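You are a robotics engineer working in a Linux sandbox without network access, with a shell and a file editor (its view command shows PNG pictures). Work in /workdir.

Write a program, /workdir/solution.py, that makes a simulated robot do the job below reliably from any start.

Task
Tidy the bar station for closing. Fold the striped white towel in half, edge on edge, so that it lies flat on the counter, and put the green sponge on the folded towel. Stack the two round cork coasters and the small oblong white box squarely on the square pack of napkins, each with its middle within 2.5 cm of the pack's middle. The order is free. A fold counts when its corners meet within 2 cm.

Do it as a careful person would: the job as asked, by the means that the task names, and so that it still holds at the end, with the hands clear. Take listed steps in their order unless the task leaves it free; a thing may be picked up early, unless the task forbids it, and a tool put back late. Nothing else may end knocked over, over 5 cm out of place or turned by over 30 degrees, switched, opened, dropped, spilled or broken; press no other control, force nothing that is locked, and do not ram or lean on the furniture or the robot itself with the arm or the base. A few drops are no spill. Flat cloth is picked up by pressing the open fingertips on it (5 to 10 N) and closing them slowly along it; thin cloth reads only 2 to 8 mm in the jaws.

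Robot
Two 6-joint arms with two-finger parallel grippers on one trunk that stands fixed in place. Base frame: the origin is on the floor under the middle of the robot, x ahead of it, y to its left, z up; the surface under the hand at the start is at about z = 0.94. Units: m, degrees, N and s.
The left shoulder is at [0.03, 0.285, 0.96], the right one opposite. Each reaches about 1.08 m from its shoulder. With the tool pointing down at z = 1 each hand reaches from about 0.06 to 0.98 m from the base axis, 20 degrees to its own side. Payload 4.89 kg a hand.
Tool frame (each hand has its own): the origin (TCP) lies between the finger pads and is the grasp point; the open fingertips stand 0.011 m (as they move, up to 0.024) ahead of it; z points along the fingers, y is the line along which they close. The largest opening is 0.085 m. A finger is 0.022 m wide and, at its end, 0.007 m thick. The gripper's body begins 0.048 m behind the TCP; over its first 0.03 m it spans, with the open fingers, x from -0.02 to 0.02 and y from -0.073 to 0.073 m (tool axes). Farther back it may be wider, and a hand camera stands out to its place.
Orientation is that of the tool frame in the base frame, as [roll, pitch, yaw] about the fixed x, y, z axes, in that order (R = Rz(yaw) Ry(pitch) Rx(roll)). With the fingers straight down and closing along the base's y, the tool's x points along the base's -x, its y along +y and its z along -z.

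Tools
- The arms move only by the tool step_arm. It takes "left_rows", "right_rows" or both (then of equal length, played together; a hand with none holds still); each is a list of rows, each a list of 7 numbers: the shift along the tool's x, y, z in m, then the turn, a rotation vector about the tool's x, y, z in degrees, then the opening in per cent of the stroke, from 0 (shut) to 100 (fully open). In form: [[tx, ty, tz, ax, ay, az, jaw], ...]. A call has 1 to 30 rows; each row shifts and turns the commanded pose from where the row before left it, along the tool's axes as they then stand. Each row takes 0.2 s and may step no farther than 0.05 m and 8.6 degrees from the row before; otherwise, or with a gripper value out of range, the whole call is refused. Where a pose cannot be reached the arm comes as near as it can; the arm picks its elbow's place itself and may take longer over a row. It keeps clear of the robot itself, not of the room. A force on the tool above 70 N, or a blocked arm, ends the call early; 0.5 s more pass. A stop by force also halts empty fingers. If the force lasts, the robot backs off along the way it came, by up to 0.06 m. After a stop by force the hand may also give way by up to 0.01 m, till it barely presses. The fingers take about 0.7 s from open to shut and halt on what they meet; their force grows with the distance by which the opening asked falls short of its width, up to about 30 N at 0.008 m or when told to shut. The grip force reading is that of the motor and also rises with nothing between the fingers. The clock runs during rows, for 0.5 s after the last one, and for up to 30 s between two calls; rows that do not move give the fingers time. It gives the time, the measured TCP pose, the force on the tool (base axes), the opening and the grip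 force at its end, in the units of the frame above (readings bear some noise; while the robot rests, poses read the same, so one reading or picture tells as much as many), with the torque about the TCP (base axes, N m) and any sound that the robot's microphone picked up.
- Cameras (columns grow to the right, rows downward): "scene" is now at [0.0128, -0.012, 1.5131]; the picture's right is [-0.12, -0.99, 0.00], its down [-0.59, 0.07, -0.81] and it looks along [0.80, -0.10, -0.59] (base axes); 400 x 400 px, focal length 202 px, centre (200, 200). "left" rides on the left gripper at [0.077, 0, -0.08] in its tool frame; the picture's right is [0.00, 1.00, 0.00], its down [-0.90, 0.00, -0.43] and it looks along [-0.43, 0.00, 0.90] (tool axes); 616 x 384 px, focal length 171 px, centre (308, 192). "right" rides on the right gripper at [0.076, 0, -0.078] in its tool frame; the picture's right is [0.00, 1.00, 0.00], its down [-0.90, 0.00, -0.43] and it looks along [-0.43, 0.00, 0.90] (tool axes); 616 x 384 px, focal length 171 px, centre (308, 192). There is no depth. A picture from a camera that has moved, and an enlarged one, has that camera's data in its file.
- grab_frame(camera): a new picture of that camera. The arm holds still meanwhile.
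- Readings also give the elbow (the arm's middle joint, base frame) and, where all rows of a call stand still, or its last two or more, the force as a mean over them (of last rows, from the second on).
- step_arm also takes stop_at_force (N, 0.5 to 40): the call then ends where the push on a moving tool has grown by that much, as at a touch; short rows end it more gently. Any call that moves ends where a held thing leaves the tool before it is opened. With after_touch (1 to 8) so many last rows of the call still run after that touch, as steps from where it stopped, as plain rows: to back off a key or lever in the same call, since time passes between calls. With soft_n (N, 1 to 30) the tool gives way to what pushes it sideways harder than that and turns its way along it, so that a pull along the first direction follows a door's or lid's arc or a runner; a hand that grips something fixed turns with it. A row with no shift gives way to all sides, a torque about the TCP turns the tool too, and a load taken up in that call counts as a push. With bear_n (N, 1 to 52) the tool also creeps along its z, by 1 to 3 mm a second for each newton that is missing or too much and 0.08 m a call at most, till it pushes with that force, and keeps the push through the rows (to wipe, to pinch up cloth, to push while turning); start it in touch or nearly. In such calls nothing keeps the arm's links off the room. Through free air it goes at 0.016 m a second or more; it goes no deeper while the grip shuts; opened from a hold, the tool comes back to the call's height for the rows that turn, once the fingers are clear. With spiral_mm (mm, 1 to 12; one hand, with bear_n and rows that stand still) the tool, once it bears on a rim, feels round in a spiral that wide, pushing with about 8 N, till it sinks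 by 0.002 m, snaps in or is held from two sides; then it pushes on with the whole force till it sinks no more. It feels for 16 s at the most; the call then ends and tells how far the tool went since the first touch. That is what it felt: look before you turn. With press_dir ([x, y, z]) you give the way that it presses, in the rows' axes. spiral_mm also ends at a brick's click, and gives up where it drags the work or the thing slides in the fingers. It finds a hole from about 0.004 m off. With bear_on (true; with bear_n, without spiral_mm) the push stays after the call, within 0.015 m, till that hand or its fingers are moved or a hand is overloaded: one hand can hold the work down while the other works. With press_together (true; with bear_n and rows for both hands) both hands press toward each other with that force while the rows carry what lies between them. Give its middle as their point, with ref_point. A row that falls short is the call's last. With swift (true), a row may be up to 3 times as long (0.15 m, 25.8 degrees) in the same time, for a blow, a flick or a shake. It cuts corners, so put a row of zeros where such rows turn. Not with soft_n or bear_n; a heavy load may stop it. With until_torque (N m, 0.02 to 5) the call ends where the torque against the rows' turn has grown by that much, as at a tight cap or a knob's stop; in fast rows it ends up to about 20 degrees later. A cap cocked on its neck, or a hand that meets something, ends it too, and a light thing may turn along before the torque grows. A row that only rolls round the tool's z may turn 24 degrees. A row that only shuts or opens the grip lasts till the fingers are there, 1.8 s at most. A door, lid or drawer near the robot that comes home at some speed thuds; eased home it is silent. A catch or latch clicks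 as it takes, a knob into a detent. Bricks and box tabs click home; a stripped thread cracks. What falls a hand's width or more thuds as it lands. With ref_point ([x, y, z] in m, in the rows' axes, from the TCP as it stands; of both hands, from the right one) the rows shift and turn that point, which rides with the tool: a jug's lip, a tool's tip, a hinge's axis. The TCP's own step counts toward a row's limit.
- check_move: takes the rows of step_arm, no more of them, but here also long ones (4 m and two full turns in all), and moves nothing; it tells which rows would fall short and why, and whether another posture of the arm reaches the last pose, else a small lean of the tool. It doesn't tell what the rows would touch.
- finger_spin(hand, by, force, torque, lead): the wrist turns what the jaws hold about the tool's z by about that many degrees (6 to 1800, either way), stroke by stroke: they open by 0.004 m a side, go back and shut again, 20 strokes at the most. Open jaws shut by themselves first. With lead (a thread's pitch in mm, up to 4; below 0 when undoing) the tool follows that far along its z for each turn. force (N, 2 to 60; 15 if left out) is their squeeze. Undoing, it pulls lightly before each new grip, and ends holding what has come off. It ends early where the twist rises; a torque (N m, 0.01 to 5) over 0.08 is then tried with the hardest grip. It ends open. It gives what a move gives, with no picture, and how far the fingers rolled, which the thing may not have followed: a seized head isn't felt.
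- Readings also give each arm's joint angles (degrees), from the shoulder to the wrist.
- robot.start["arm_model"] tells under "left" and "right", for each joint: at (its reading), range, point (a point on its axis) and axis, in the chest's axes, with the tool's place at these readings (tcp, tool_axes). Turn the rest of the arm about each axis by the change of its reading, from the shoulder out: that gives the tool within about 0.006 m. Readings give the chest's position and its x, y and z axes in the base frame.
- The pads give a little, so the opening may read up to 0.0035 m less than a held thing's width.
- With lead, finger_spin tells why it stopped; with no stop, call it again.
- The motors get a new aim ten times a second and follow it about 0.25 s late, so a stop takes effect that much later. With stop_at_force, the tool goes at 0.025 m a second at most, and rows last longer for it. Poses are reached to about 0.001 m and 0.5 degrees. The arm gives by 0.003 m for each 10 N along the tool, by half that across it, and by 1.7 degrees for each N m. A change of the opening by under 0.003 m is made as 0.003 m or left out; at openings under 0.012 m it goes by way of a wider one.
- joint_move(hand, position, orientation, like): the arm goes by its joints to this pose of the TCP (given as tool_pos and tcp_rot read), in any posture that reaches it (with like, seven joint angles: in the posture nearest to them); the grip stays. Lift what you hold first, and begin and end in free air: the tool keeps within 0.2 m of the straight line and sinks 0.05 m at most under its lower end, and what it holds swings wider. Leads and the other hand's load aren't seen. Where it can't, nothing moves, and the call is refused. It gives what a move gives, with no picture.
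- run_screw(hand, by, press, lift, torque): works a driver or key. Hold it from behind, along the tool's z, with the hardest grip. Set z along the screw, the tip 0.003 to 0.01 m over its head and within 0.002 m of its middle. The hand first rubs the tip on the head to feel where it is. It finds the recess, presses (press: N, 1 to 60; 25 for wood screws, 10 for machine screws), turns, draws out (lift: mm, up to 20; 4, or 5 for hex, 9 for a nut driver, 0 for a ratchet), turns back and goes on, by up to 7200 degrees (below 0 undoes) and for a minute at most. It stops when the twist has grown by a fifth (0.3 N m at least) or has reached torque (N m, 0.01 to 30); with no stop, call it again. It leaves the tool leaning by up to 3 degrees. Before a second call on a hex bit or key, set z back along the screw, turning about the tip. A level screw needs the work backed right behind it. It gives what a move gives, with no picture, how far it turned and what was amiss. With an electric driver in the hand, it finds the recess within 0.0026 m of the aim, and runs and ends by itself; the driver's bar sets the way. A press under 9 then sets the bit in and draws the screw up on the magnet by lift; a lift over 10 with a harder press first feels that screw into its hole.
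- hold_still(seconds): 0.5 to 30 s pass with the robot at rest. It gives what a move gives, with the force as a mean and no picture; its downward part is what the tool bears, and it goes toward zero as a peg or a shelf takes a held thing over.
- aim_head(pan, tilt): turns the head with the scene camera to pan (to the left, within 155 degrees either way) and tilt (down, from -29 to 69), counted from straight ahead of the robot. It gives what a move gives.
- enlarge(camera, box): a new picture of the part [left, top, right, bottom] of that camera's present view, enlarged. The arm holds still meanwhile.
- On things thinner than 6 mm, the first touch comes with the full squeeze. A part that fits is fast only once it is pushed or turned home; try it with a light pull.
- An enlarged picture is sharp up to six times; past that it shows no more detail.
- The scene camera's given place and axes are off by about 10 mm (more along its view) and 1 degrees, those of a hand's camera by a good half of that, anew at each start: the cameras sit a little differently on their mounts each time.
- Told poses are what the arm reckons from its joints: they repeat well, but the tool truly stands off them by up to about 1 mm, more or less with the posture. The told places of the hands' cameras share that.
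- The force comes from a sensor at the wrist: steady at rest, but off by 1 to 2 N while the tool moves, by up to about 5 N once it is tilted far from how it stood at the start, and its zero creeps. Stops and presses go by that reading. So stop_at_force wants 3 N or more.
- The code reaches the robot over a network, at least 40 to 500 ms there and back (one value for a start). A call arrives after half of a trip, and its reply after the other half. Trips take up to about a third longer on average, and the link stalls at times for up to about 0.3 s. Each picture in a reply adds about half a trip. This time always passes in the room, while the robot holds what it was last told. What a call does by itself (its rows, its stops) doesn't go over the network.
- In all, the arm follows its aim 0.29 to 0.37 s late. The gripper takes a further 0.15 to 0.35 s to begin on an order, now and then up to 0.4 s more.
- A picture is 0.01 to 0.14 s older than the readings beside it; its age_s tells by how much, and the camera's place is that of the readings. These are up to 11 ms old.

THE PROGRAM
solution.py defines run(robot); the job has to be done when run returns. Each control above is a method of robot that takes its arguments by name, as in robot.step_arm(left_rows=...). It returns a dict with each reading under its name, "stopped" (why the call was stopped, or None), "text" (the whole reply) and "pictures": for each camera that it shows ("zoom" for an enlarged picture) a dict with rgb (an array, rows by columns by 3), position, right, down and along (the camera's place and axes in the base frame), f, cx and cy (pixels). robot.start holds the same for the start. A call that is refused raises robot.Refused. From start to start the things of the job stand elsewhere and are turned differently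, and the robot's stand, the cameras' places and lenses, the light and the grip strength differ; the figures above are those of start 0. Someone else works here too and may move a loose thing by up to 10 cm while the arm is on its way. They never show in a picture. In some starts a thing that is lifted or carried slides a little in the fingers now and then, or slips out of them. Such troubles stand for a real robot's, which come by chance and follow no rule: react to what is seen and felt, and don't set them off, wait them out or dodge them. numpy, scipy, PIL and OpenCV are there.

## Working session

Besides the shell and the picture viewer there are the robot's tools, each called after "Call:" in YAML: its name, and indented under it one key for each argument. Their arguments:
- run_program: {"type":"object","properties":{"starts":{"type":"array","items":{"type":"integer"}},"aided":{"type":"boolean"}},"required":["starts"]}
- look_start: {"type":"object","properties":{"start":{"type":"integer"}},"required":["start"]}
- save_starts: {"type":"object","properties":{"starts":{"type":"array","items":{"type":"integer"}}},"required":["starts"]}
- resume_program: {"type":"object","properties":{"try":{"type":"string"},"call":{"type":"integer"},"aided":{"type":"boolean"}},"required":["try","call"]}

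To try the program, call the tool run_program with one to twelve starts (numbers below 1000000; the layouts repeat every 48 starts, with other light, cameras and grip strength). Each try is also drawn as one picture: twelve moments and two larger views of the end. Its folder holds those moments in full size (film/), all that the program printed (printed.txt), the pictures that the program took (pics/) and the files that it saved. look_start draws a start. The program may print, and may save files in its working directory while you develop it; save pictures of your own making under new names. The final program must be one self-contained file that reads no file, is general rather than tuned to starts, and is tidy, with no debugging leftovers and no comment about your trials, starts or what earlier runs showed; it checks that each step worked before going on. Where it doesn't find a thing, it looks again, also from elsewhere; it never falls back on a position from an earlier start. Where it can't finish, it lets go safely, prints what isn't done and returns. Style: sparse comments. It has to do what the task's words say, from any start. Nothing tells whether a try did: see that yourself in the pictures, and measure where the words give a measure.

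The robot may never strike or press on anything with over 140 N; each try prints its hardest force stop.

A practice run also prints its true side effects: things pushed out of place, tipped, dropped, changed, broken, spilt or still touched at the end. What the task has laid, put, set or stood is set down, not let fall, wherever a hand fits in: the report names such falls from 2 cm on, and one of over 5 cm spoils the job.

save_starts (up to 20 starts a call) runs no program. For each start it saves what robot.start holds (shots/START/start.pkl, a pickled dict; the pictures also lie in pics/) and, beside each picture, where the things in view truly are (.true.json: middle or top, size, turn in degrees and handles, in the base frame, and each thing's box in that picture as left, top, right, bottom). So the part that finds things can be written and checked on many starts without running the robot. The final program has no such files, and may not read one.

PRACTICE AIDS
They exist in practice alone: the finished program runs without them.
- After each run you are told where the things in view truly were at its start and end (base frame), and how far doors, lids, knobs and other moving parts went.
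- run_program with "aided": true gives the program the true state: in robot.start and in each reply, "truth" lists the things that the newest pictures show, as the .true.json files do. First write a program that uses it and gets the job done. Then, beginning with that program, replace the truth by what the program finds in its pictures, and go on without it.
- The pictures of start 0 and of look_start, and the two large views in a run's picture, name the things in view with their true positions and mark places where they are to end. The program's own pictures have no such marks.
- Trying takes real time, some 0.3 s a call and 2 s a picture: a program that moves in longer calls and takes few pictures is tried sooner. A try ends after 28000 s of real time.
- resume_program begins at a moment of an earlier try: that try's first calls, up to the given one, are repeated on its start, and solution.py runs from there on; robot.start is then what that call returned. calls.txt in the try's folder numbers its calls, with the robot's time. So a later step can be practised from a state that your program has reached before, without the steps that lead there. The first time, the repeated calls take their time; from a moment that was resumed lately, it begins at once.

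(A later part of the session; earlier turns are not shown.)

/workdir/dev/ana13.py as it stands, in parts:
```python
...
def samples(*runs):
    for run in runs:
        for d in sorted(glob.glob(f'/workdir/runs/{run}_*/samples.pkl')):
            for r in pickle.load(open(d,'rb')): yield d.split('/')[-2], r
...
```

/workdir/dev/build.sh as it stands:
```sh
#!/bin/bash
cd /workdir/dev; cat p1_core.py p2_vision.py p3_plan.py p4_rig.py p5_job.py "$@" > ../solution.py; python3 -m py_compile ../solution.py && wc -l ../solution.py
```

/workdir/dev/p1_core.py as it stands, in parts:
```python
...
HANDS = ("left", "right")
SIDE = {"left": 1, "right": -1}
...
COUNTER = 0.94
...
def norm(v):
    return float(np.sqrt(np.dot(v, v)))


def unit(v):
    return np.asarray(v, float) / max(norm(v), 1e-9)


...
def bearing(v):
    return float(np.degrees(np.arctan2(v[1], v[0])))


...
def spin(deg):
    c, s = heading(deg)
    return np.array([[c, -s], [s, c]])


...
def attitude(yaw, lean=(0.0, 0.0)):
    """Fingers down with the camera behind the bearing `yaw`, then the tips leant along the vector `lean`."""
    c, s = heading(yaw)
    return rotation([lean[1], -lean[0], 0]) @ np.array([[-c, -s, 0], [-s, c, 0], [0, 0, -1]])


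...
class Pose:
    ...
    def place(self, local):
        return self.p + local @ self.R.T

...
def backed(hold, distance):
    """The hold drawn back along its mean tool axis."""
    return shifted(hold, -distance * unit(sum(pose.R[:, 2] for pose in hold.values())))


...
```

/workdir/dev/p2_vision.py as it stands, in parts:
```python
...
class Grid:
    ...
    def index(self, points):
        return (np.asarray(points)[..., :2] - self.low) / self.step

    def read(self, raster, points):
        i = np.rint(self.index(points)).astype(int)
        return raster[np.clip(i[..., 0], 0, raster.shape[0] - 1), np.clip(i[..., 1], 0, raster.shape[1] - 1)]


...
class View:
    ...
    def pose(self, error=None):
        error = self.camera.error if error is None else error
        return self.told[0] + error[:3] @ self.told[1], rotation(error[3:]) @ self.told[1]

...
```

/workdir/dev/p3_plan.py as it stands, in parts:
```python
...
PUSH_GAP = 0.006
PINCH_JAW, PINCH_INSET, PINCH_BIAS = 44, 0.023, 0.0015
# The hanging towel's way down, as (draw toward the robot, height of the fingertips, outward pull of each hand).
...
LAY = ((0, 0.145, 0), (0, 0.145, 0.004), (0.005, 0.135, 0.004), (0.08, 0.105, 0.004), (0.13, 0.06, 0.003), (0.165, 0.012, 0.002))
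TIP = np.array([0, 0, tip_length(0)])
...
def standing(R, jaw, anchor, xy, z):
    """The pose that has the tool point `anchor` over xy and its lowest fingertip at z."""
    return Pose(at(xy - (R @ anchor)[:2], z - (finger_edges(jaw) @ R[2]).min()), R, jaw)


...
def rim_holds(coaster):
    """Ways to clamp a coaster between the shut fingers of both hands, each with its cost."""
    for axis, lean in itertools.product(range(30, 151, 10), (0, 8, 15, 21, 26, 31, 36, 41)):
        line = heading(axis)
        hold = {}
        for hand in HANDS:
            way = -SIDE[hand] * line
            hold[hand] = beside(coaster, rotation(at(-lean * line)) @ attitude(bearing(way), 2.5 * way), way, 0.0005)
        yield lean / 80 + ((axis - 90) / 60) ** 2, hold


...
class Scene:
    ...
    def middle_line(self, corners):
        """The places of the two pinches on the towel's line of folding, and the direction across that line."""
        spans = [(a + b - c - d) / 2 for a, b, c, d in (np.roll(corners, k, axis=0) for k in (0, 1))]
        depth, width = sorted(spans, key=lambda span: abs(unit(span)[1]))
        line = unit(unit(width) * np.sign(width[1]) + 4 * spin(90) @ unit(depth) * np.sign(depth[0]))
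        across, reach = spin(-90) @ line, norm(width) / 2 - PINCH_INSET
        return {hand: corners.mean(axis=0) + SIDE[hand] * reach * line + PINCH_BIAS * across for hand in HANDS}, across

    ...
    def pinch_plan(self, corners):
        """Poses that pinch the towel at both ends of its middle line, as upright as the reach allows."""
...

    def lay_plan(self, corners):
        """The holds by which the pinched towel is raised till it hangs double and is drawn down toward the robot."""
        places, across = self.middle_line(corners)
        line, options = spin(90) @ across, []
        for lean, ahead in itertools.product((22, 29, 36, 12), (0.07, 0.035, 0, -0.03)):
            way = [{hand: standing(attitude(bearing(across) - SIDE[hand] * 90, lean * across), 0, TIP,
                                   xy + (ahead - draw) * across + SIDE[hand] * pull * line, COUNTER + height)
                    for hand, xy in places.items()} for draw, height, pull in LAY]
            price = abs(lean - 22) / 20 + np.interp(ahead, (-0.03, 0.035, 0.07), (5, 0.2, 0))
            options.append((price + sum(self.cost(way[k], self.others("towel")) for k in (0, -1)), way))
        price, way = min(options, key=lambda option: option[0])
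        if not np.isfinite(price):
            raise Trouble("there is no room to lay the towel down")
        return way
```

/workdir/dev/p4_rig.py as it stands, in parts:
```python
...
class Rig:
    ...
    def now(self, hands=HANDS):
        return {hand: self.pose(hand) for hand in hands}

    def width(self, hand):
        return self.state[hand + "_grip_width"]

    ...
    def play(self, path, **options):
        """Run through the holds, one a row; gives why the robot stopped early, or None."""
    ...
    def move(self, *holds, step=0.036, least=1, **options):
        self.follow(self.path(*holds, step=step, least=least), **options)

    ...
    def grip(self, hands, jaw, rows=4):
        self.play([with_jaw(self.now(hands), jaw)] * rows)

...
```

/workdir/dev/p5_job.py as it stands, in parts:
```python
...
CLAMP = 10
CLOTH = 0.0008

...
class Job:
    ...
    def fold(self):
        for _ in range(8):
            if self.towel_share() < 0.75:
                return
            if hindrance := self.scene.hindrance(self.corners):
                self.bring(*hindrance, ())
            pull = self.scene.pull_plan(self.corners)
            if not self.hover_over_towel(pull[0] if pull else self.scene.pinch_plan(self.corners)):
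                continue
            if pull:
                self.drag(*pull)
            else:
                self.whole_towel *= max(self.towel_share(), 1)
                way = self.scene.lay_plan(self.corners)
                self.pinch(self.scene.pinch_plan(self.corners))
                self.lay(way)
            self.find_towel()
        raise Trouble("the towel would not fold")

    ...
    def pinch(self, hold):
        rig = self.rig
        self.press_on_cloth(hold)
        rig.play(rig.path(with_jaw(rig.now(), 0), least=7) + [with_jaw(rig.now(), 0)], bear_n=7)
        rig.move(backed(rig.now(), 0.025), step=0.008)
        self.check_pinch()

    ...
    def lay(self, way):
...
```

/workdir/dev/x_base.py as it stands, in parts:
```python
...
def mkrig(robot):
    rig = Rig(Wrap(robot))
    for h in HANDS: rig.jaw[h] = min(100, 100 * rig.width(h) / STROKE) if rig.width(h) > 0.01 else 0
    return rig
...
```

View /workdir/runs/086_start299/film.png

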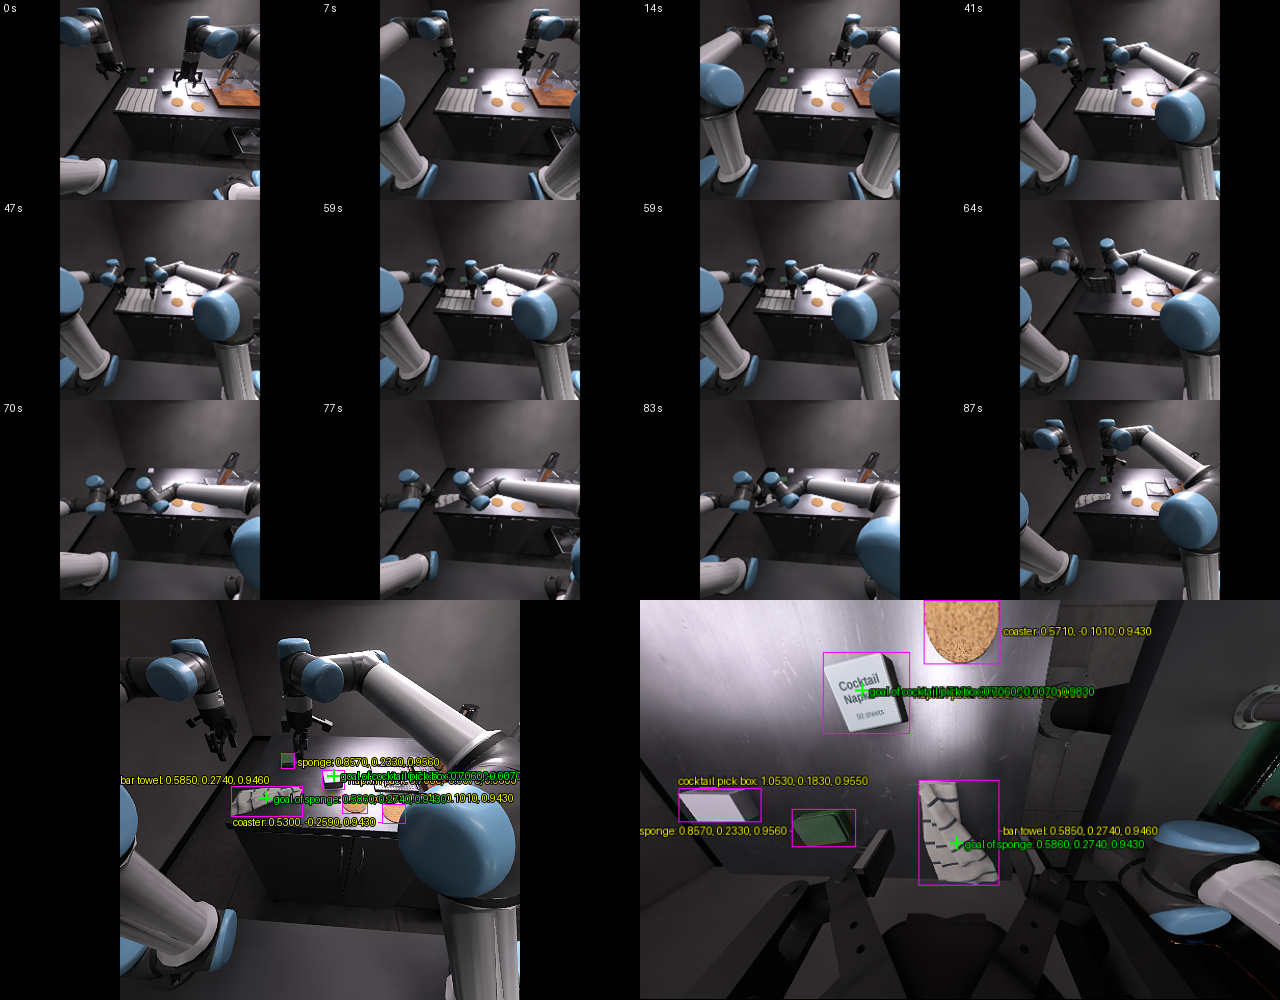

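```bash
cd /workdir/dev; python3 ana9.py 036 | grep -v "near\|far "; python3 - <<'EOF'
import glob,re
for d in sorted(glob.glob('/workdir/runs/*/log.txt')):
    L=open(d).read().split('\n')
    if 'lay' not in L: continue
    il=L.index('lay'); out=[]
    for l in L[il-2:il+5]:
        w=re.findall(r' w([\d.]+) g(\d+)',l)
        if w and float(w[0][0])<20: out.append('/'.join(x[0] for x in w)+('S' if 'STOP' in l else ''))
    if any(float(x.strip('S'))>4.5 for o in out for x in o.split('/')): print(d.split('/')[-2],sum(l=='drag' for l in L),out)
EOF
```

```text
(30, 7, 7) 10 final diff mean 0.0 sd 8.5 | minus offset: mean -0.2 sd 4.4 | lost 0 stops 0
   offs [-17 -15  -4  -1   0   2   6   8  11  11]
   diff [-11 -19  -3  -3   6   7   7   4   7   5]
   w    [ 2  2  7  2  2  2  2  3  2  2]
(37, 7, 7) 10 final diff mean -1.8 sd 7.5 | minus offset: mean 2.2 sd 6.0 | lost 0 stops 0
   offs [-15 -14 -14 -11  -4  -3  -2   3   7  13]
   diff [-19  -1  -3  -9  -4  -2   5   5   6   5]
   w    [ 3  2  2  2  2  2  3  2  3  2]
(37, 10, 7) 12 final diff mean -1.9 sd 7.2 | minus offset: mean 0.0 sd 5.9 | lost 0 stops 0
   offs [-17 -15 -12  -7  -2  -1  -1   2   3   6   8  11]
   diff [-12 -11  -8  -3  -2   4 -13  10   3   3   3   4]
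   w    [ 2  2  8  3  4  7  2  2  7  2  2  3]
(44, 5, 7) 10 final diff mean 2.8 sd 7.4 | minus offset: mean 1.0 sd 5.1 | lost 0 stops 0
   offs [-6 -6  0  1  1  1  2  5  6 13]
   diff [-2 -6 -4 -4 -4  5 14  4 11 13]
   w    [ 2  2  2  2  2  3  2  2  4  8]
(44, 7, 7) 6 final diff mean -0.5 sd 10.8 | minus offset: mean -2.3 sd 3.7 | lost 0 stops 0
   offs [-13  -9  -5  12  12  13]
   diff [-19  -9  -2   8  13   6]
   w    [ 2  2  3  4  8  3]
(44, 10, 7) 10 final diff mean -2.2 sd 5.9 | minus offset: mean 1.3 sd 3.2 | lost 0 stops 0
   offs [-13 -11  -9  -7  -7  -2   2   2   3   8]
   diff [-14 -10  -3  -2  -2  -5   3   3   4   4]
   w    [ 3  3  2  2  2  8  2  2  3  3]
(52, 7, 7) 8 final diff mean -1.8 sd 7.2 | minus offset: mean -0.4 sd 4.7 | lost 0 stops 0
   offs [-11  -6  -5  -5  -1   2   7   8]
   diff [-12 -11 -10   2   7   2   4   4]
   w    [ 3  3  2  8  2  3  2  3]
(62, 7, 9) 8 final diff mean -2.0 sd 11.2 | minus offset: mean 0.2 sd 5.7 | lost 0 stops 0
   offs [-14 -11  -6  -5  -2   4   5  13]
   diff [ -9 -22  -3 -10  -3  12   6  13]
   w    [ 7  3  2  8  2  2  2  3]
012_start1 0 ['7.2/2.4', '6.8/2.4', '6.8/2.4']
012_start23 0 ['2.1/7.5', '2.1/2.1', '2.1/2.1']
026_start0 1 ['7.2/8.1', '7.2/7.5', '7.2/7.5', '7.2/7.5']
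026_start10 1 ['2.9/6.1', '2.9/2.0', '2.9/2.0', '2.9/2.0']
026_start14 0 ['6.5/2.8', '2.8/2.8', '2.8/2.8', '2.8/2.8']
026_start15 0 ['5.9/3.0', '3.0/3.0', '3.0/3.0', '3.0/3.0']
026_start23 0 ['6.0/2.1', '2.4/2.1', '2.4/2.1', '2.4/2.1']
026_start33 0 ['2.0/7.7', '2.0/7.7', '2.0/7.7', '2.0/7.7']
027_start24 1 ['6.8/7.2', '6.1/6.8', '6.1/6.8', '6.1/6.8']
028_start18 0 ['7.6/2.4', '7.2/2.4', '7.6/2.4', '7.6/2.4']
030_start31 0 ['7.1/7.6', '7.1/7.1', '7.1/7.1', '7.1/7.1']
030_start42 0 ['1.9/5.9', '1.9/3.0', '1.9/3.0', '1.9/3.0']
030_start5 0 ['6.4/2.4', '6.1/2.4', '6.1/2.4', '6.1/2.4']
032_start48 1 ['7.2/2.0', '7.2/2.0', '7.2/2.0', '7.2/2.0']
032_start82 1 ['6.0/2.4', '1.9/2.4', '1.9/2.4', '1.9/2.4']
033_start48 1 ['7.2/2.0', '7.2/2.0', '7.2/2.0', '7.2/2.0']
033_start73 1 ['7.6/2.0', '7.6/2.0', '7.6/2.0', '7.6/2.0']
033_start82 1 ['6.5/1.9', '6.5/1.9', '6.5/1.9', '6.5/1.9']
033_start92 1 ['2.1/6.0', '2.1/2.1', '2.1/2.1', '2.1/2.1']
044_start192 1 ['3.6/7.2', '3.6/6.8', '3.6/6.8', '3.6/6.8']
044_start228 0 ['2.1/6.3', '2.1/6.3', '2.1/6.3', '2.1/6.3']
044_start231 1 ['6.8/2.0', '6.8/2.0', '6.8/2.0', '6.8/2.0']
```

```bash
cd /workdir/dev; python3 - <<'EOF'
from ana13 import *
from PIL import Image
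S={d:r for d,r in samples('086')}
im=Image.new('RGB',(616*2,384*4))
for i,k in enumerate(['086_start231','086_start24','086_start346','086_start203']):
    for j,v in enumerate(S[k]['views']): im.paste(Image.fromarray(v['rgb']),(616*j,384*i))
im.save('/tmp/pinch.png')
EOF
```

```text
(no output)
```

View /tmp/pinch.png

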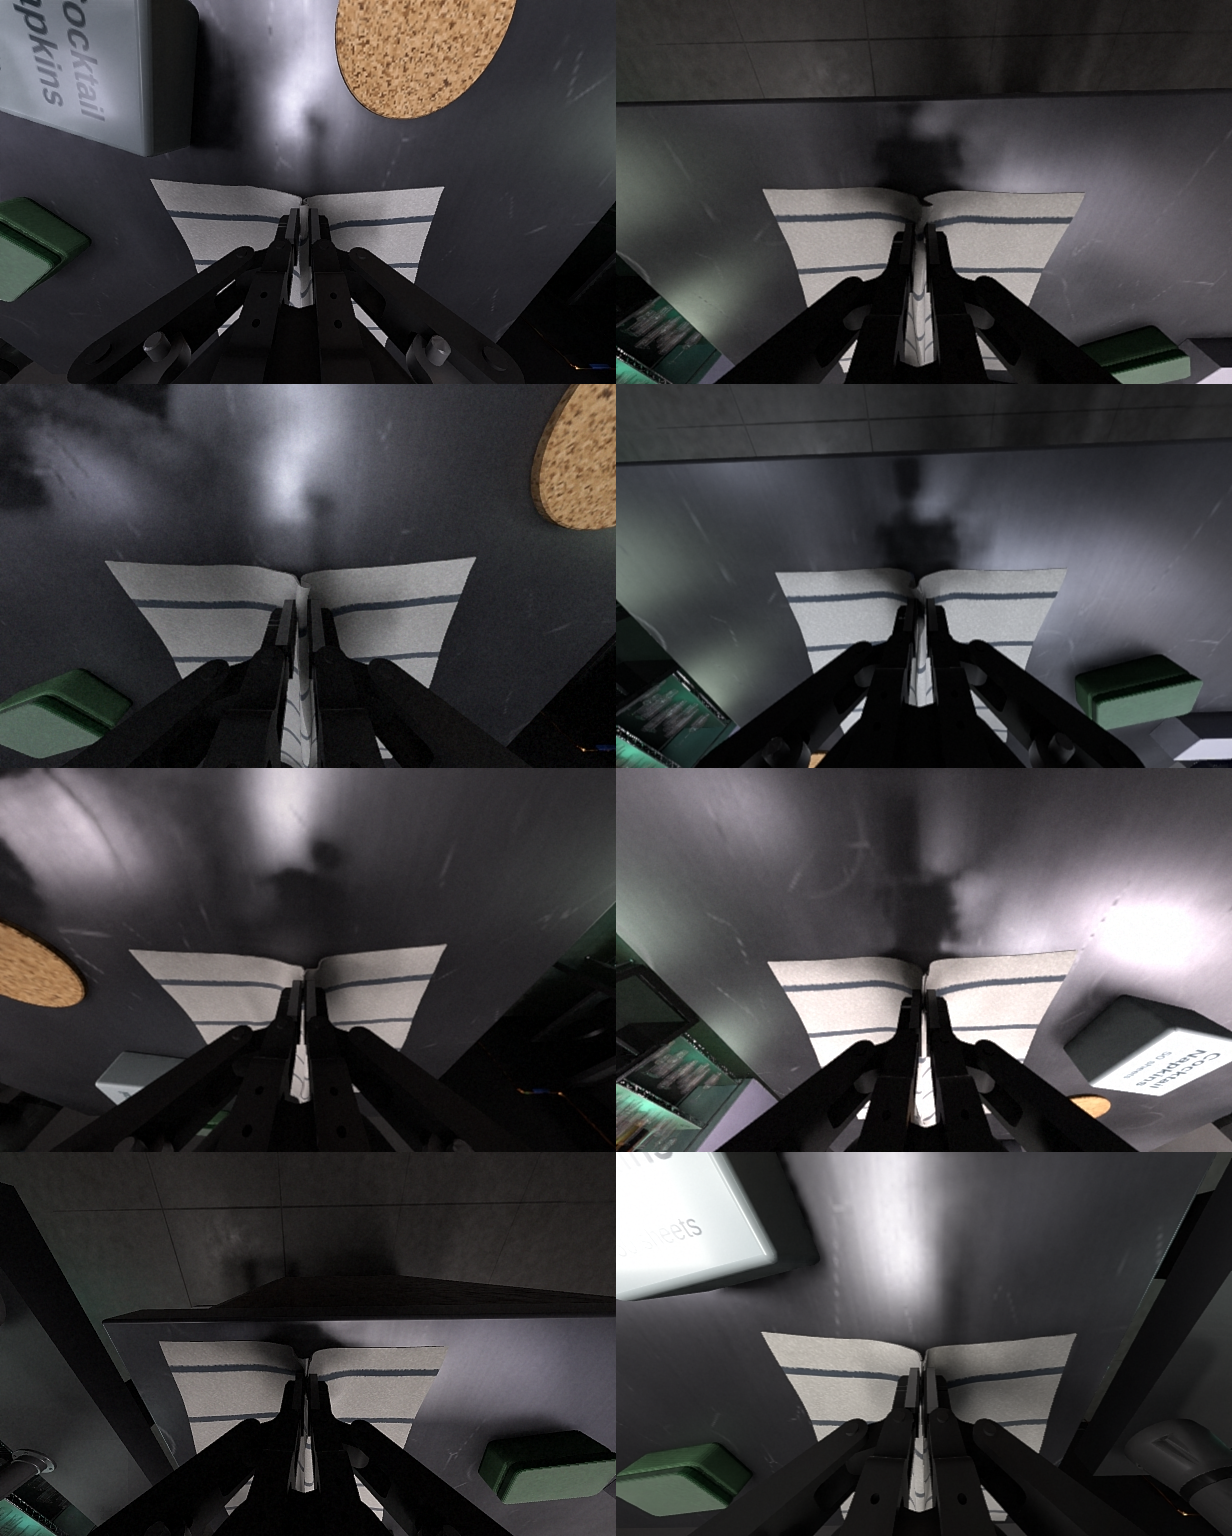

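```bash
cd /workdir/dev; cat > x21.py <<'EOF'

PULL = 1.0
def run(robot):
    rig = mkrig(robot)
    for h in HANDS: rig.jaw[h] = 0
    start = rig.now(); tips = {h: p.place(TIP) for h, p in start.items()}
    line = unit((tips['left'] - tips['right'])[:2]); across = spin(-90) @ line
    def rep(tag):
        K = np.array([t for t in rig.state['truth'] if t['name'] == 'bar towel'][0]['own_corners']); out = []
        for h in HANDS:
            tip = rig.pose(h).place(TIP)
            i = sorted(range(4), key=lambda k: -SIDE[h] * K[k][:2] @ line)[:2]
            out.append(h[0] + ' ' + ' '.join(f"c{k}({(K[k]-tip)[:2] @ across*100:+.1f},{-SIDE[h]*(K[k]-tip)[:2] @ line*100:+.1f},{(K[k][2]-COUNTER)*100:.1f})" for k in sorted(i)) + f" d{norm(K[i[0]]-K[i[1]])*100:.1f} w{rig.width(h)*1000:.1f} F{np.array(rig.state[h+'_force'])}")
        print(tag, ' '.join(out), (rig.state['stopped'] or '')[:60])
    def go(tag, *holds):
        path = rig.path(*holds, step=0.015); rig.play(path + path[-1:]); rep(tag)
    way = [{h: standing(attitude(bearing(across) - SIDE[h] * 90, 22 * across), 0, TIP, tips[h][:2] + (AHEAD - draw) * across + SIDE[h] * PULL * pull * line, COUNTER + height) for h in HANDS}
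           for draw, height, pull in LAY]
    go('top0', way[0]); go('top1', way[1])
    go('down', *way[2:])
    if rig.state['stopped']: go('down', *way[3:])
    rig.grip(HANDS, 30); rig.move(backed(rig.now(), 0.045), step=0.015); rep('open')
AHEAD = 0.035
EOF
./build.sh x_base.py x21.py
```

```text
1561 ../solution.py
```

Call:
resume_program:
  try: "086_start231"
  call: 38
  aided: true

```text
start 231: the program ran to its end; ended at 87 s after 6 calls; force stops 0; side effects: none; picture: runs/087_start231/film.png
truly, at the start (base frame, m): bar towel middle [0.956, -0.131, 0.941], its own corners [[0.81, 0.026, 0.941], [0.808, -0.275, 0.941], [1.092, -0.283, 0.941], [1.094, 0.018, 0.943]], 100% lying open; mixing counter top [0.74, 0.7, 0.94], turned -90.0 degrees; coaster middle [0.901, 0.165, 0.943], turned 3.0 degrees; napkin pack middle [0.718, 0.151, 0.96], turned -111.0 degrees; coaster middle [1.06, 0.327, 0.943], turned 112.0 degrees; cocktail pick box middle [0.424, 0.021, 0.955], turned -90.0 degrees; sponge middle [0.56, 0.006, 0.956]; rinser plate middle [0.805, 0.388, 0.963], slid to -0.0 (shut 0.0, open 0.006); small shaker tin middle [0.725, 0.625, 1.183], turned -90.0 degrees; shaker tin middle [0.725, 0.625, 1.05], turned -90.0 degrees
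truly, at the end (base frame, m): bar towel middle [0.795, -0.046, 0.946], its own corners [[0.816, 0.117, 0.941], [0.858, -0.182, 0.942], [0.915, -0.15, 0.941], [0.807, 0.097, 0.945]], 40% lying open; mixing counter top [0.74, 0.7, 0.94], turned -90.0 degrees; coaster middle [0.901, 0.165, 0.943], turned 3.0 degrees; napkin pack middle [0.718, 0.151, 0.96], turned -111.0 degrees; cocktail pick box middle [0.424, 0.021, 0.955], turned -90.0 degrees; sponge middle [0.56, 0.006, 0.956]; rinser plate middle [0.805, 0.388, 0.963], slid to -0.0 (shut 0.0, open 0.006)
truly, parts that move: rinser plate slides from 0 (shut) to 6 (open) mm: -0 at the start, -0 to -0 on the way, -0 at the end
top0 l c0(-1.4,-2.6,1.4) c3(+1.5,-1.9,2.8) d3.3 w7.1 F[-0.3  0.9 -0.1] r c1(-0.0,-2.0,1.2) c2(+0.1,-2.6,2.5) d1.4 w6.0 F[-0.5 -0.4  0. ] 
top1 l c0(+0.2,-2.2,1.4) c3(+0.9,-1.4,2.7) d1.7 w7.1 F[ 0.2 -1.1 -0.6] r c1(+0.3,-1.8,1.2) c2(+0.3,-1.6,2.6) d1.4 w6.0 F[-0.4  1.7 -0.1] 
down l c0(+5.7,-5.9,1.4) c3(+4.6,-4.0,2.0) d2.3 w7.1 F[ 0.8  1.1 -0.6] r c1(+3.3,+3.0,0.2) c2(+6.8,+2.3,0.1) d3.6 w0.0 F[-0.1 -1.3 -0.1] stopped in row 5 (right hand): the held thing left the tool;
down l c0(+11.3,-7.1,0.3) c3(+10.2,-5.0,0.5) d2.4 w7.1 F[1.2 1.1 0. ] r c1(+16.3,+3.2,0.2) c2(+21.9,+6.4,0.1) d6.5 w0.0 F[-0.5 -0.8 -0.3] 
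open l c0(+13.1,-7.1,0.1) c3(+12.3,-5.1,0.5) d2.2 w25.2 F[ 0.2  0.3 -0.6] r c1(+18.0,+3.1,0.2) c2(+23.7,+6.5,0.1) d6.5 w26.0 F[-0.4 -1.  -0.6]
```

Call:
resume_program:
  try: "086_start24"
  call: 48
  aided: true

```text
start 24: the program ran to its end; ended at 117 s after 6 calls; force stops 0; side effects: none; picture: runs/088_start24/film.png
truly, at the start (base frame, m): bar towel middle [0.956, -0.131, 0.941], its own corners [[0.81, 0.027, 0.941], [0.808, -0.275, 0.941], [1.092, -0.283, 0.941], [1.094, 0.018, 0.943]], 100% lying open; mixing counter top [0.74, 0.7, 0.94], turned -90.0 degrees; coaster middle [1.018, 0.148, 0.943], turned -144.0 degrees; napkin pack middle [0.73, 0.235, 0.96], turned -23.0 degrees; coaster middle [1.014, 0.371, 0.943], turned 100.0 degrees; cocktail pick box middle [0.435, 0.051, 0.955], turned -90.0 degrees; sponge middle [0.689, -0.13, 0.956]; rinser plate middle [0.805, 0.388, 0.963], slid to -0.0 (shut 0.0, open 0.006); small shaker tin middle [0.725, 0.625, 1.183], turned -90.0 degrees; shaker tin middle [0.725, 0.625, 1.05], turned -90.0 degrees
truly, at the end (base frame, m): bar towel middle [0.802, -0.026, 0.947], its own corners [[0.821, 0.136, 0.941], [0.867, -0.163, 0.941], [0.871, -0.159, 0.943], [0.808, 0.131, 0.945]], 41% lying open; mixing counter top [0.74, 0.7, 0.94], turned -90.0 degrees; coaster middle [1.018, 0.148, 0.943], turned -144.0 degrees; napkin pack middle [0.73, 0.235, 0.96], turned -23.0 degrees; coaster middle [1.014, 0.371, 0.943], turned 100.0 degrees; cocktail pick box middle [0.435, 0.051, 0.955], turned -90.0 degrees; sponge middle [0.6, -0.06, 0.956]; rinser plate middle [0.805, 0.388, 0.963], slid to -0.0 (shut 0.0, open 0.006)
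truly, parts that move: rinser plate slides from 0 (shut) to 6 (open) mm: -0 at the start, -0 to -0 on the way, -0 at the end
top0 l c0(+0.6,-2.7,1.0) c3(+1.5,-2.5,2.7) d1.9 w7.2 F[-1.1  0.1 -1.3] r c1(+0.1,-2.3,1.8) c2(+0.3,-2.3,2.1) d0.4 w6.8 F[-0.4 -0.3 -0.8] 
top1 l c0(-1.0,-2.4,0.9) c3(+1.0,-2.3,2.5) d2.6 w7.2 F[-0.8 -2.8 -1. ] r c1(-0.2,-2.1,1.5) c2(+0.2,-1.6,2.2) d1.0 w6.8 F[-0.4  2.7 -0.9] 
down l c0(+0.4,-7.3,0.6) c3(+6.2,-3.8,2.7) d7.0 w7.2 F[-1.5  0.  -1. ] r c1(+3.8,+3.5,0.1) c2(+4.2,+3.9,0.3) d0.5 w0.0 F[-0.8 -0.7 -0.4] stopped in row 4 (right hand): the held thing left the tool;
down l c0(+10.6,-7.6,0.1) c3(+9.1,-7.1,0.5) d1.6 w7.2 F[-0.5  0.2 -0.2] r c1(+16.3,+3.3,0.1) c2(+16.7,+3.7,0.3) d0.6 w0.0 F[-0.2 -0.5 -0.5] 
open l c0(+12.2,-7.6,0.1) c3(+10.9,-7.0,0.5) d1.4 w25.1 F[-0.6 -0.9 -0.4] r c1(+17.9,+3.3,0.1) c2(+18.3,+3.7,0.3) d0.6 w25.8 F[-0.4 -0.6 -0.9]
```

Call:
resume_program:
  try: "086_start299"
  call: 26
  aided: true

```text
start 299: the program ran to its end; ended at 73 s after 5 calls; force stops 0; side effects: none; picture: runs/089_start299/film.png
truly, at the start (base frame, m): bar towel middle [0.594, 0.231, 0.941], its own corners [[0.74, 0.073, 0.941], [0.742, 0.375, 0.941], [0.458, 0.383, 0.941], [0.456, 0.082, 0.943]], 100% lying open; mixing counter top [0.81, -0.6, 0.94], turned 90.0 degrees; coaster middle [0.571, -0.101, 0.943], turned -53.0 degrees; napkin pack middle [0.706, -0.007, 0.96], turned -169.0 degrees; coaster middle [0.53, -0.259, 0.943], turned 136.0 degrees; cocktail pick box middle [1.053, 0.183, 0.955], turned 90.0 degrees; sponge middle [0.857, 0.233, 0.956]; rinser plate middle [0.745, -0.288, 0.963], slid to -0.0 (shut 0.0, open 0.006)
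truly, at the end (base frame, m): bar towel middle [0.522, 0.238, 0.942], its own corners [[0.589, 0.087, 0.944], [0.583, 0.389, 0.942], [0.599, 0.383, 0.941], [0.589, 0.081, 0.941]], 54% lying open; mixing counter top [0.81, -0.6, 0.94], turned 90.0 degrees; coaster middle [0.571, -0.101, 0.943], turned -53.0 degrees; napkin pack middle [0.706, -0.007, 0.96], turned -169.0 degrees; coaster middle [0.53, -0.259, 0.943], turned 136.0 degrees; cocktail pick box middle [1.053, 0.183, 0.955], turned 90.0 degrees; sponge middle [0.857, 0.233, 0.956]
truly, parts that move: rinser plate slides from 0 (shut) to 6 (open) mm: -0 at the start, -0 to -0 on the way, -0 at the end
top0 l c1(+0.7,-2.8,3.3) c2(-0.9,-2.5,1.6) d2.4 w2.0 F[-1.1 -0.7  0.8] r c0(-1.1,-2.0,1.8) c3(-1.5,-2.3,1.8) d0.5 w6.8 F[-1.  -0.3  0. ] 
top1 l c1(+0.5,-2.6,3.2) c2(-0.3,-2.0,1.4) d2.1 w2.0 F[-0.4 -3.7  0.5] r c0(+0.3,-1.5,2.1) c3(-0.4,-2.0,1.7) d0.9 w7.2 F[-0.9  3.3  0.3] 
down l c1(+11.0,-2.9,0.2) c2(+12.4,-2.3,0.1) d1.5 w2.0 F[-0.4 -1.8  2.1] r c0(+12.4,-1.4,0.3) c3(+12.6,-1.9,0.1) d0.7 w6.8 F[-0.6  1.8  1.2] 
open l c1(+12.5,-3.2,0.2) c2(+14.2,-2.6,0.1) d1.7 w25.2 F[-0.5 -0.1  1.2] r c0(+14.0,-1.1,0.4) c3(+14.0,-1.7,0.1) d0.7 w26.0 F[-0.8 -0.1  0. ]
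```

```bash
cd /workdir/dev; sed -i 's/^PULL = .*/PULL = 0.0/' x21.py; ./build.sh x_base.py x21.py
```

```text
1561 ../solution.py
```

Call:
resume_program:
  try: "086_start231"
  call: 38
  aided: true

```text
start 231: the program ran to its end; ended at 86 s after 5 calls; force stops 0; side effects: none; picture: runs/090_start231/film.png
truly, at the start (base frame, m): bar towel middle [0.956, -0.131, 0.941], its own corners [[0.81, 0.026, 0.941], [0.808, -0.275, 0.941], [1.092, -0.283, 0.941], [1.094, 0.018, 0.943]], 100% lying open; mixing counter top [0.74, 0.7, 0.94], turned -90.0 degrees; coaster middle [0.901, 0.165, 0.943], turned 3.0 degrees; napkin pack middle [0.718, 0.151, 0.96], turned -111.0 degrees; coaster middle [1.06, 0.327, 0.943], turned 112.0 degrees; cocktail pick box middle [0.424, 0.021, 0.955], turned -90.0 degrees; sponge middle [0.56, 0.006, 0.956]; rinser plate middle [0.805, 0.388, 0.963], slid to -0.0 (shut 0.0, open 0.006); small shaker tin middle [0.725, 0.625, 1.183], turned -90.0 degrees; shaker tin middle [0.725, 0.625, 1.05], turned -90.0 degrees
truly, at the end (base frame, m): bar towel middle [0.754, -0.086, 0.942], its own corners [[0.828, 0.07, 0.941], [0.826, -0.232, 0.941], [0.817, -0.237, 0.943], [0.82, 0.064, 0.945]], 53% lying open; coaster middle [0.901, 0.165, 0.943], turned 3.0 degrees; napkin pack middle [0.718, 0.151, 0.96], turned -111.0 degrees; cocktail pick box middle [0.424, 0.021, 0.955], turned -90.0 degrees; sponge middle [0.56, 0.006, 0.956]; rinser plate middle [0.805, 0.388, 0.963], slid to -0.0 (shut 0.0, open 0.006)
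truly, parts that move: rinser plate slides from 0 (shut) to 6 (open) mm: -0 at the start, -0 to -0 on the way, -0 at the end
top0 l c0(-1.1,-2.6,1.3) c3(+0.9,-1.9,2.8) d2.6 w7.1 F[-0.5  0.7 -0.2] r c1(-0.0,-2.1,1.3) c2(+0.1,-2.7,2.6) d1.4 w6.0 F[-0.5 -0.6 -0.6] 
top1 l c0(-1.2,-2.6,1.3) c3(+1.2,-2.0,2.8) d2.9 w7.1 F[ 0.5  1.5 -0.2] r c1(+0.3,-2.1,1.2) c2(+0.4,-2.7,2.5) d1.4 w6.0 F[-0.4 -0.3 -0.5] 
down l c0(+12.9,-2.7,0.1) c3(+12.1,-2.2,0.5) d1.0 w7.1 F[-0.1  1.6 -0.2] r c1(+13.2,-2.0,0.1) c2(+12.3,-2.6,0.3) d1.1 w6.0 F[ 0.2 -0.6  0.1] 
open l c0(+14.4,-2.7,0.1) c3(+13.7,-2.1,0.5) d1.1 w25.2 F[ 0.6  1.2 -0.7] r c1(+14.9,-2.1,0.1) c2(+14.0,-2.6,0.3) d1.0 w26.0 F[-0.4 -1.  -0.5]
```

Call:
resume_program:
  try: "086_start24"
  call: 48
  aided: true

```text
start 24: the program ran to its end; ended at 117 s after 5 calls; force stops 0; side effects: none; picture: runs/091_start24/film.png
truly, at the start (base frame, m): bar towel middle [0.956, -0.131, 0.941], its own corners [[0.81, 0.027, 0.941], [0.808, -0.275, 0.941], [1.092, -0.283, 0.941], [1.094, 0.018, 0.943]], 100% lying open; mixing counter top [0.74, 0.7, 0.94], turned -90.0 degrees; coaster middle [1.018, 0.148, 0.943], turned -144.0 degrees; napkin pack middle [0.73, 0.235, 0.96], turned -23.0 degrees; coaster middle [1.014, 0.371, 0.943], turned 100.0 degrees; cocktail pick box middle [0.435, 0.051, 0.955], turned -90.0 degrees; sponge middle [0.689, -0.13, 0.956]; rinser plate middle [0.805, 0.388, 0.963], slid to -0.0 (shut 0.0, open 0.006); small shaker tin middle [0.725, 0.625, 1.183], turned -90.0 degrees; shaker tin middle [0.725, 0.625, 1.05], turned -90.0 degrees
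truly, at the end (base frame, m): bar towel middle [0.764, -0.065, 0.942], its own corners [[0.845, 0.086, 0.941], [0.828, -0.216, 0.941], [0.83, -0.214, 0.943], [0.831, 0.087, 0.945]], 52% lying open; coaster middle [1.018, 0.148, 0.943], turned -144.0 degrees; napkin pack middle [0.73, 0.235, 0.96], turned -23.0 degrees; coaster middle [1.014, 0.371, 0.943], turned 100.0 degrees; cocktail pick box middle [0.435, 0.051, 0.955], turned -90.0 degrees; sponge middle [0.6, -0.06, 0.956]; rinser plate middle [0.805, 0.388, 0.963], slid to -0.0 (shut 0.0, open 0.006)
truly, parts that move: rinser plate slides from 0 (shut) to 6 (open) mm: -0 at the start, -0 to -0 on the way, -0 at the end
top0 l c0(+0.6,-2.8,0.9) c3(+1.6,-2.5,2.7) d2.0 w7.2 F[-1.2 -0.1 -1.1] r c1(-0.1,-2.3,1.7) c2(+0.1,-2.2,2.1) d0.5 w6.8 F[-0.3 -0.2 -0.9] 
top1 l c0(+0.1,-2.7,0.8) c3(+1.9,-2.4,2.6) d2.5 w7.2 F[-1.3 -0.3 -1. ] r c1(+0.0,-2.3,1.7) c2(+0.3,-2.3,2.1) d0.5 w6.8 F[-0.5 -0.3 -1. ] 
down l c0(+13.2,-2.9,0.1) c3(+11.8,-2.9,0.5) d1.5 w7.2 F[-0.3 -0.5 -0.4] r c1(+12.5,-2.4,0.1) c2(+12.6,-2.2,0.3) d0.3 w6.8 F[-0.4 -0.4 -0.7] 
open l c0(+15.0,-2.8,0.1) c3(+13.6,-2.8,0.5) d1.5 w25.1 F[-0.4  0.2 -0.7] r c1(+14.3,-2.4,0.1) c2(+14.5,-2.2,0.3) d0.3 w25.8 F[-0.3 -0.4 -0.9]
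```

```bash
cd /workdir/dev; cat ed.py; cp p3_plan.py old/p3_g.py; cp p5_job.py old/p5_g.py; cp p2_vision.py old/p2_g.py; python3 - <<'EOF'
import re
def sub(f,a,b):
    s=open(f).read(); assert s.count(a)==1,(a,s.count(a)); open(f,'w').write(s.replace(a,b))
sub('p3_plan.py','PINCH_JAW, PINCH_INSET, PINCH_BIAS = 44, 0.023, 0.0015','PINCH_JAW, PINCH_INSET = 44, 0.023')
sub('p3_plan.py',' + PINCH_BIAS * across for hand',' for hand')
sub('p3_plan.py','+ 4 * spin(90) @ unit(depth)','+ 2 * spin(90) @ unit(depth)')
sub('p3_plan.py','def lay_plan(self, corners):','def lay_plan(self, corners, taut=True):')
sub('p3_plan.py','SIDE[hand] * pull * line','SIDE[hand] * taut * pull * line')
sub('p5_job.py','''                way = self.scene.lay_plan(self.corners)
                self.pinch(self.scene.pinch_plan(self.corners))
                self.lay(way)
''','''                ways = [self.scene.lay_plan(self.corners, taut) for taut in (False, True)]
                self.pinch(self.scene.pinch_plan(self.corners))
                self.lay(ways[max(map(self.rig.width, HANDS)) < PLEAT])
''')
sub('p5_job.py','CLOTH = 0.0008','CLOTH, PLEAT = 0.0008, 0.0045')
EOF
./build.sh x20.py
```

```text
def sub(f,a,b):
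    s=open(f).read(); assert s.count(a)==1,(f,a,s.count(a)); open(f,'w').write(s.replace(a,b))
1507 ../solution.py
```

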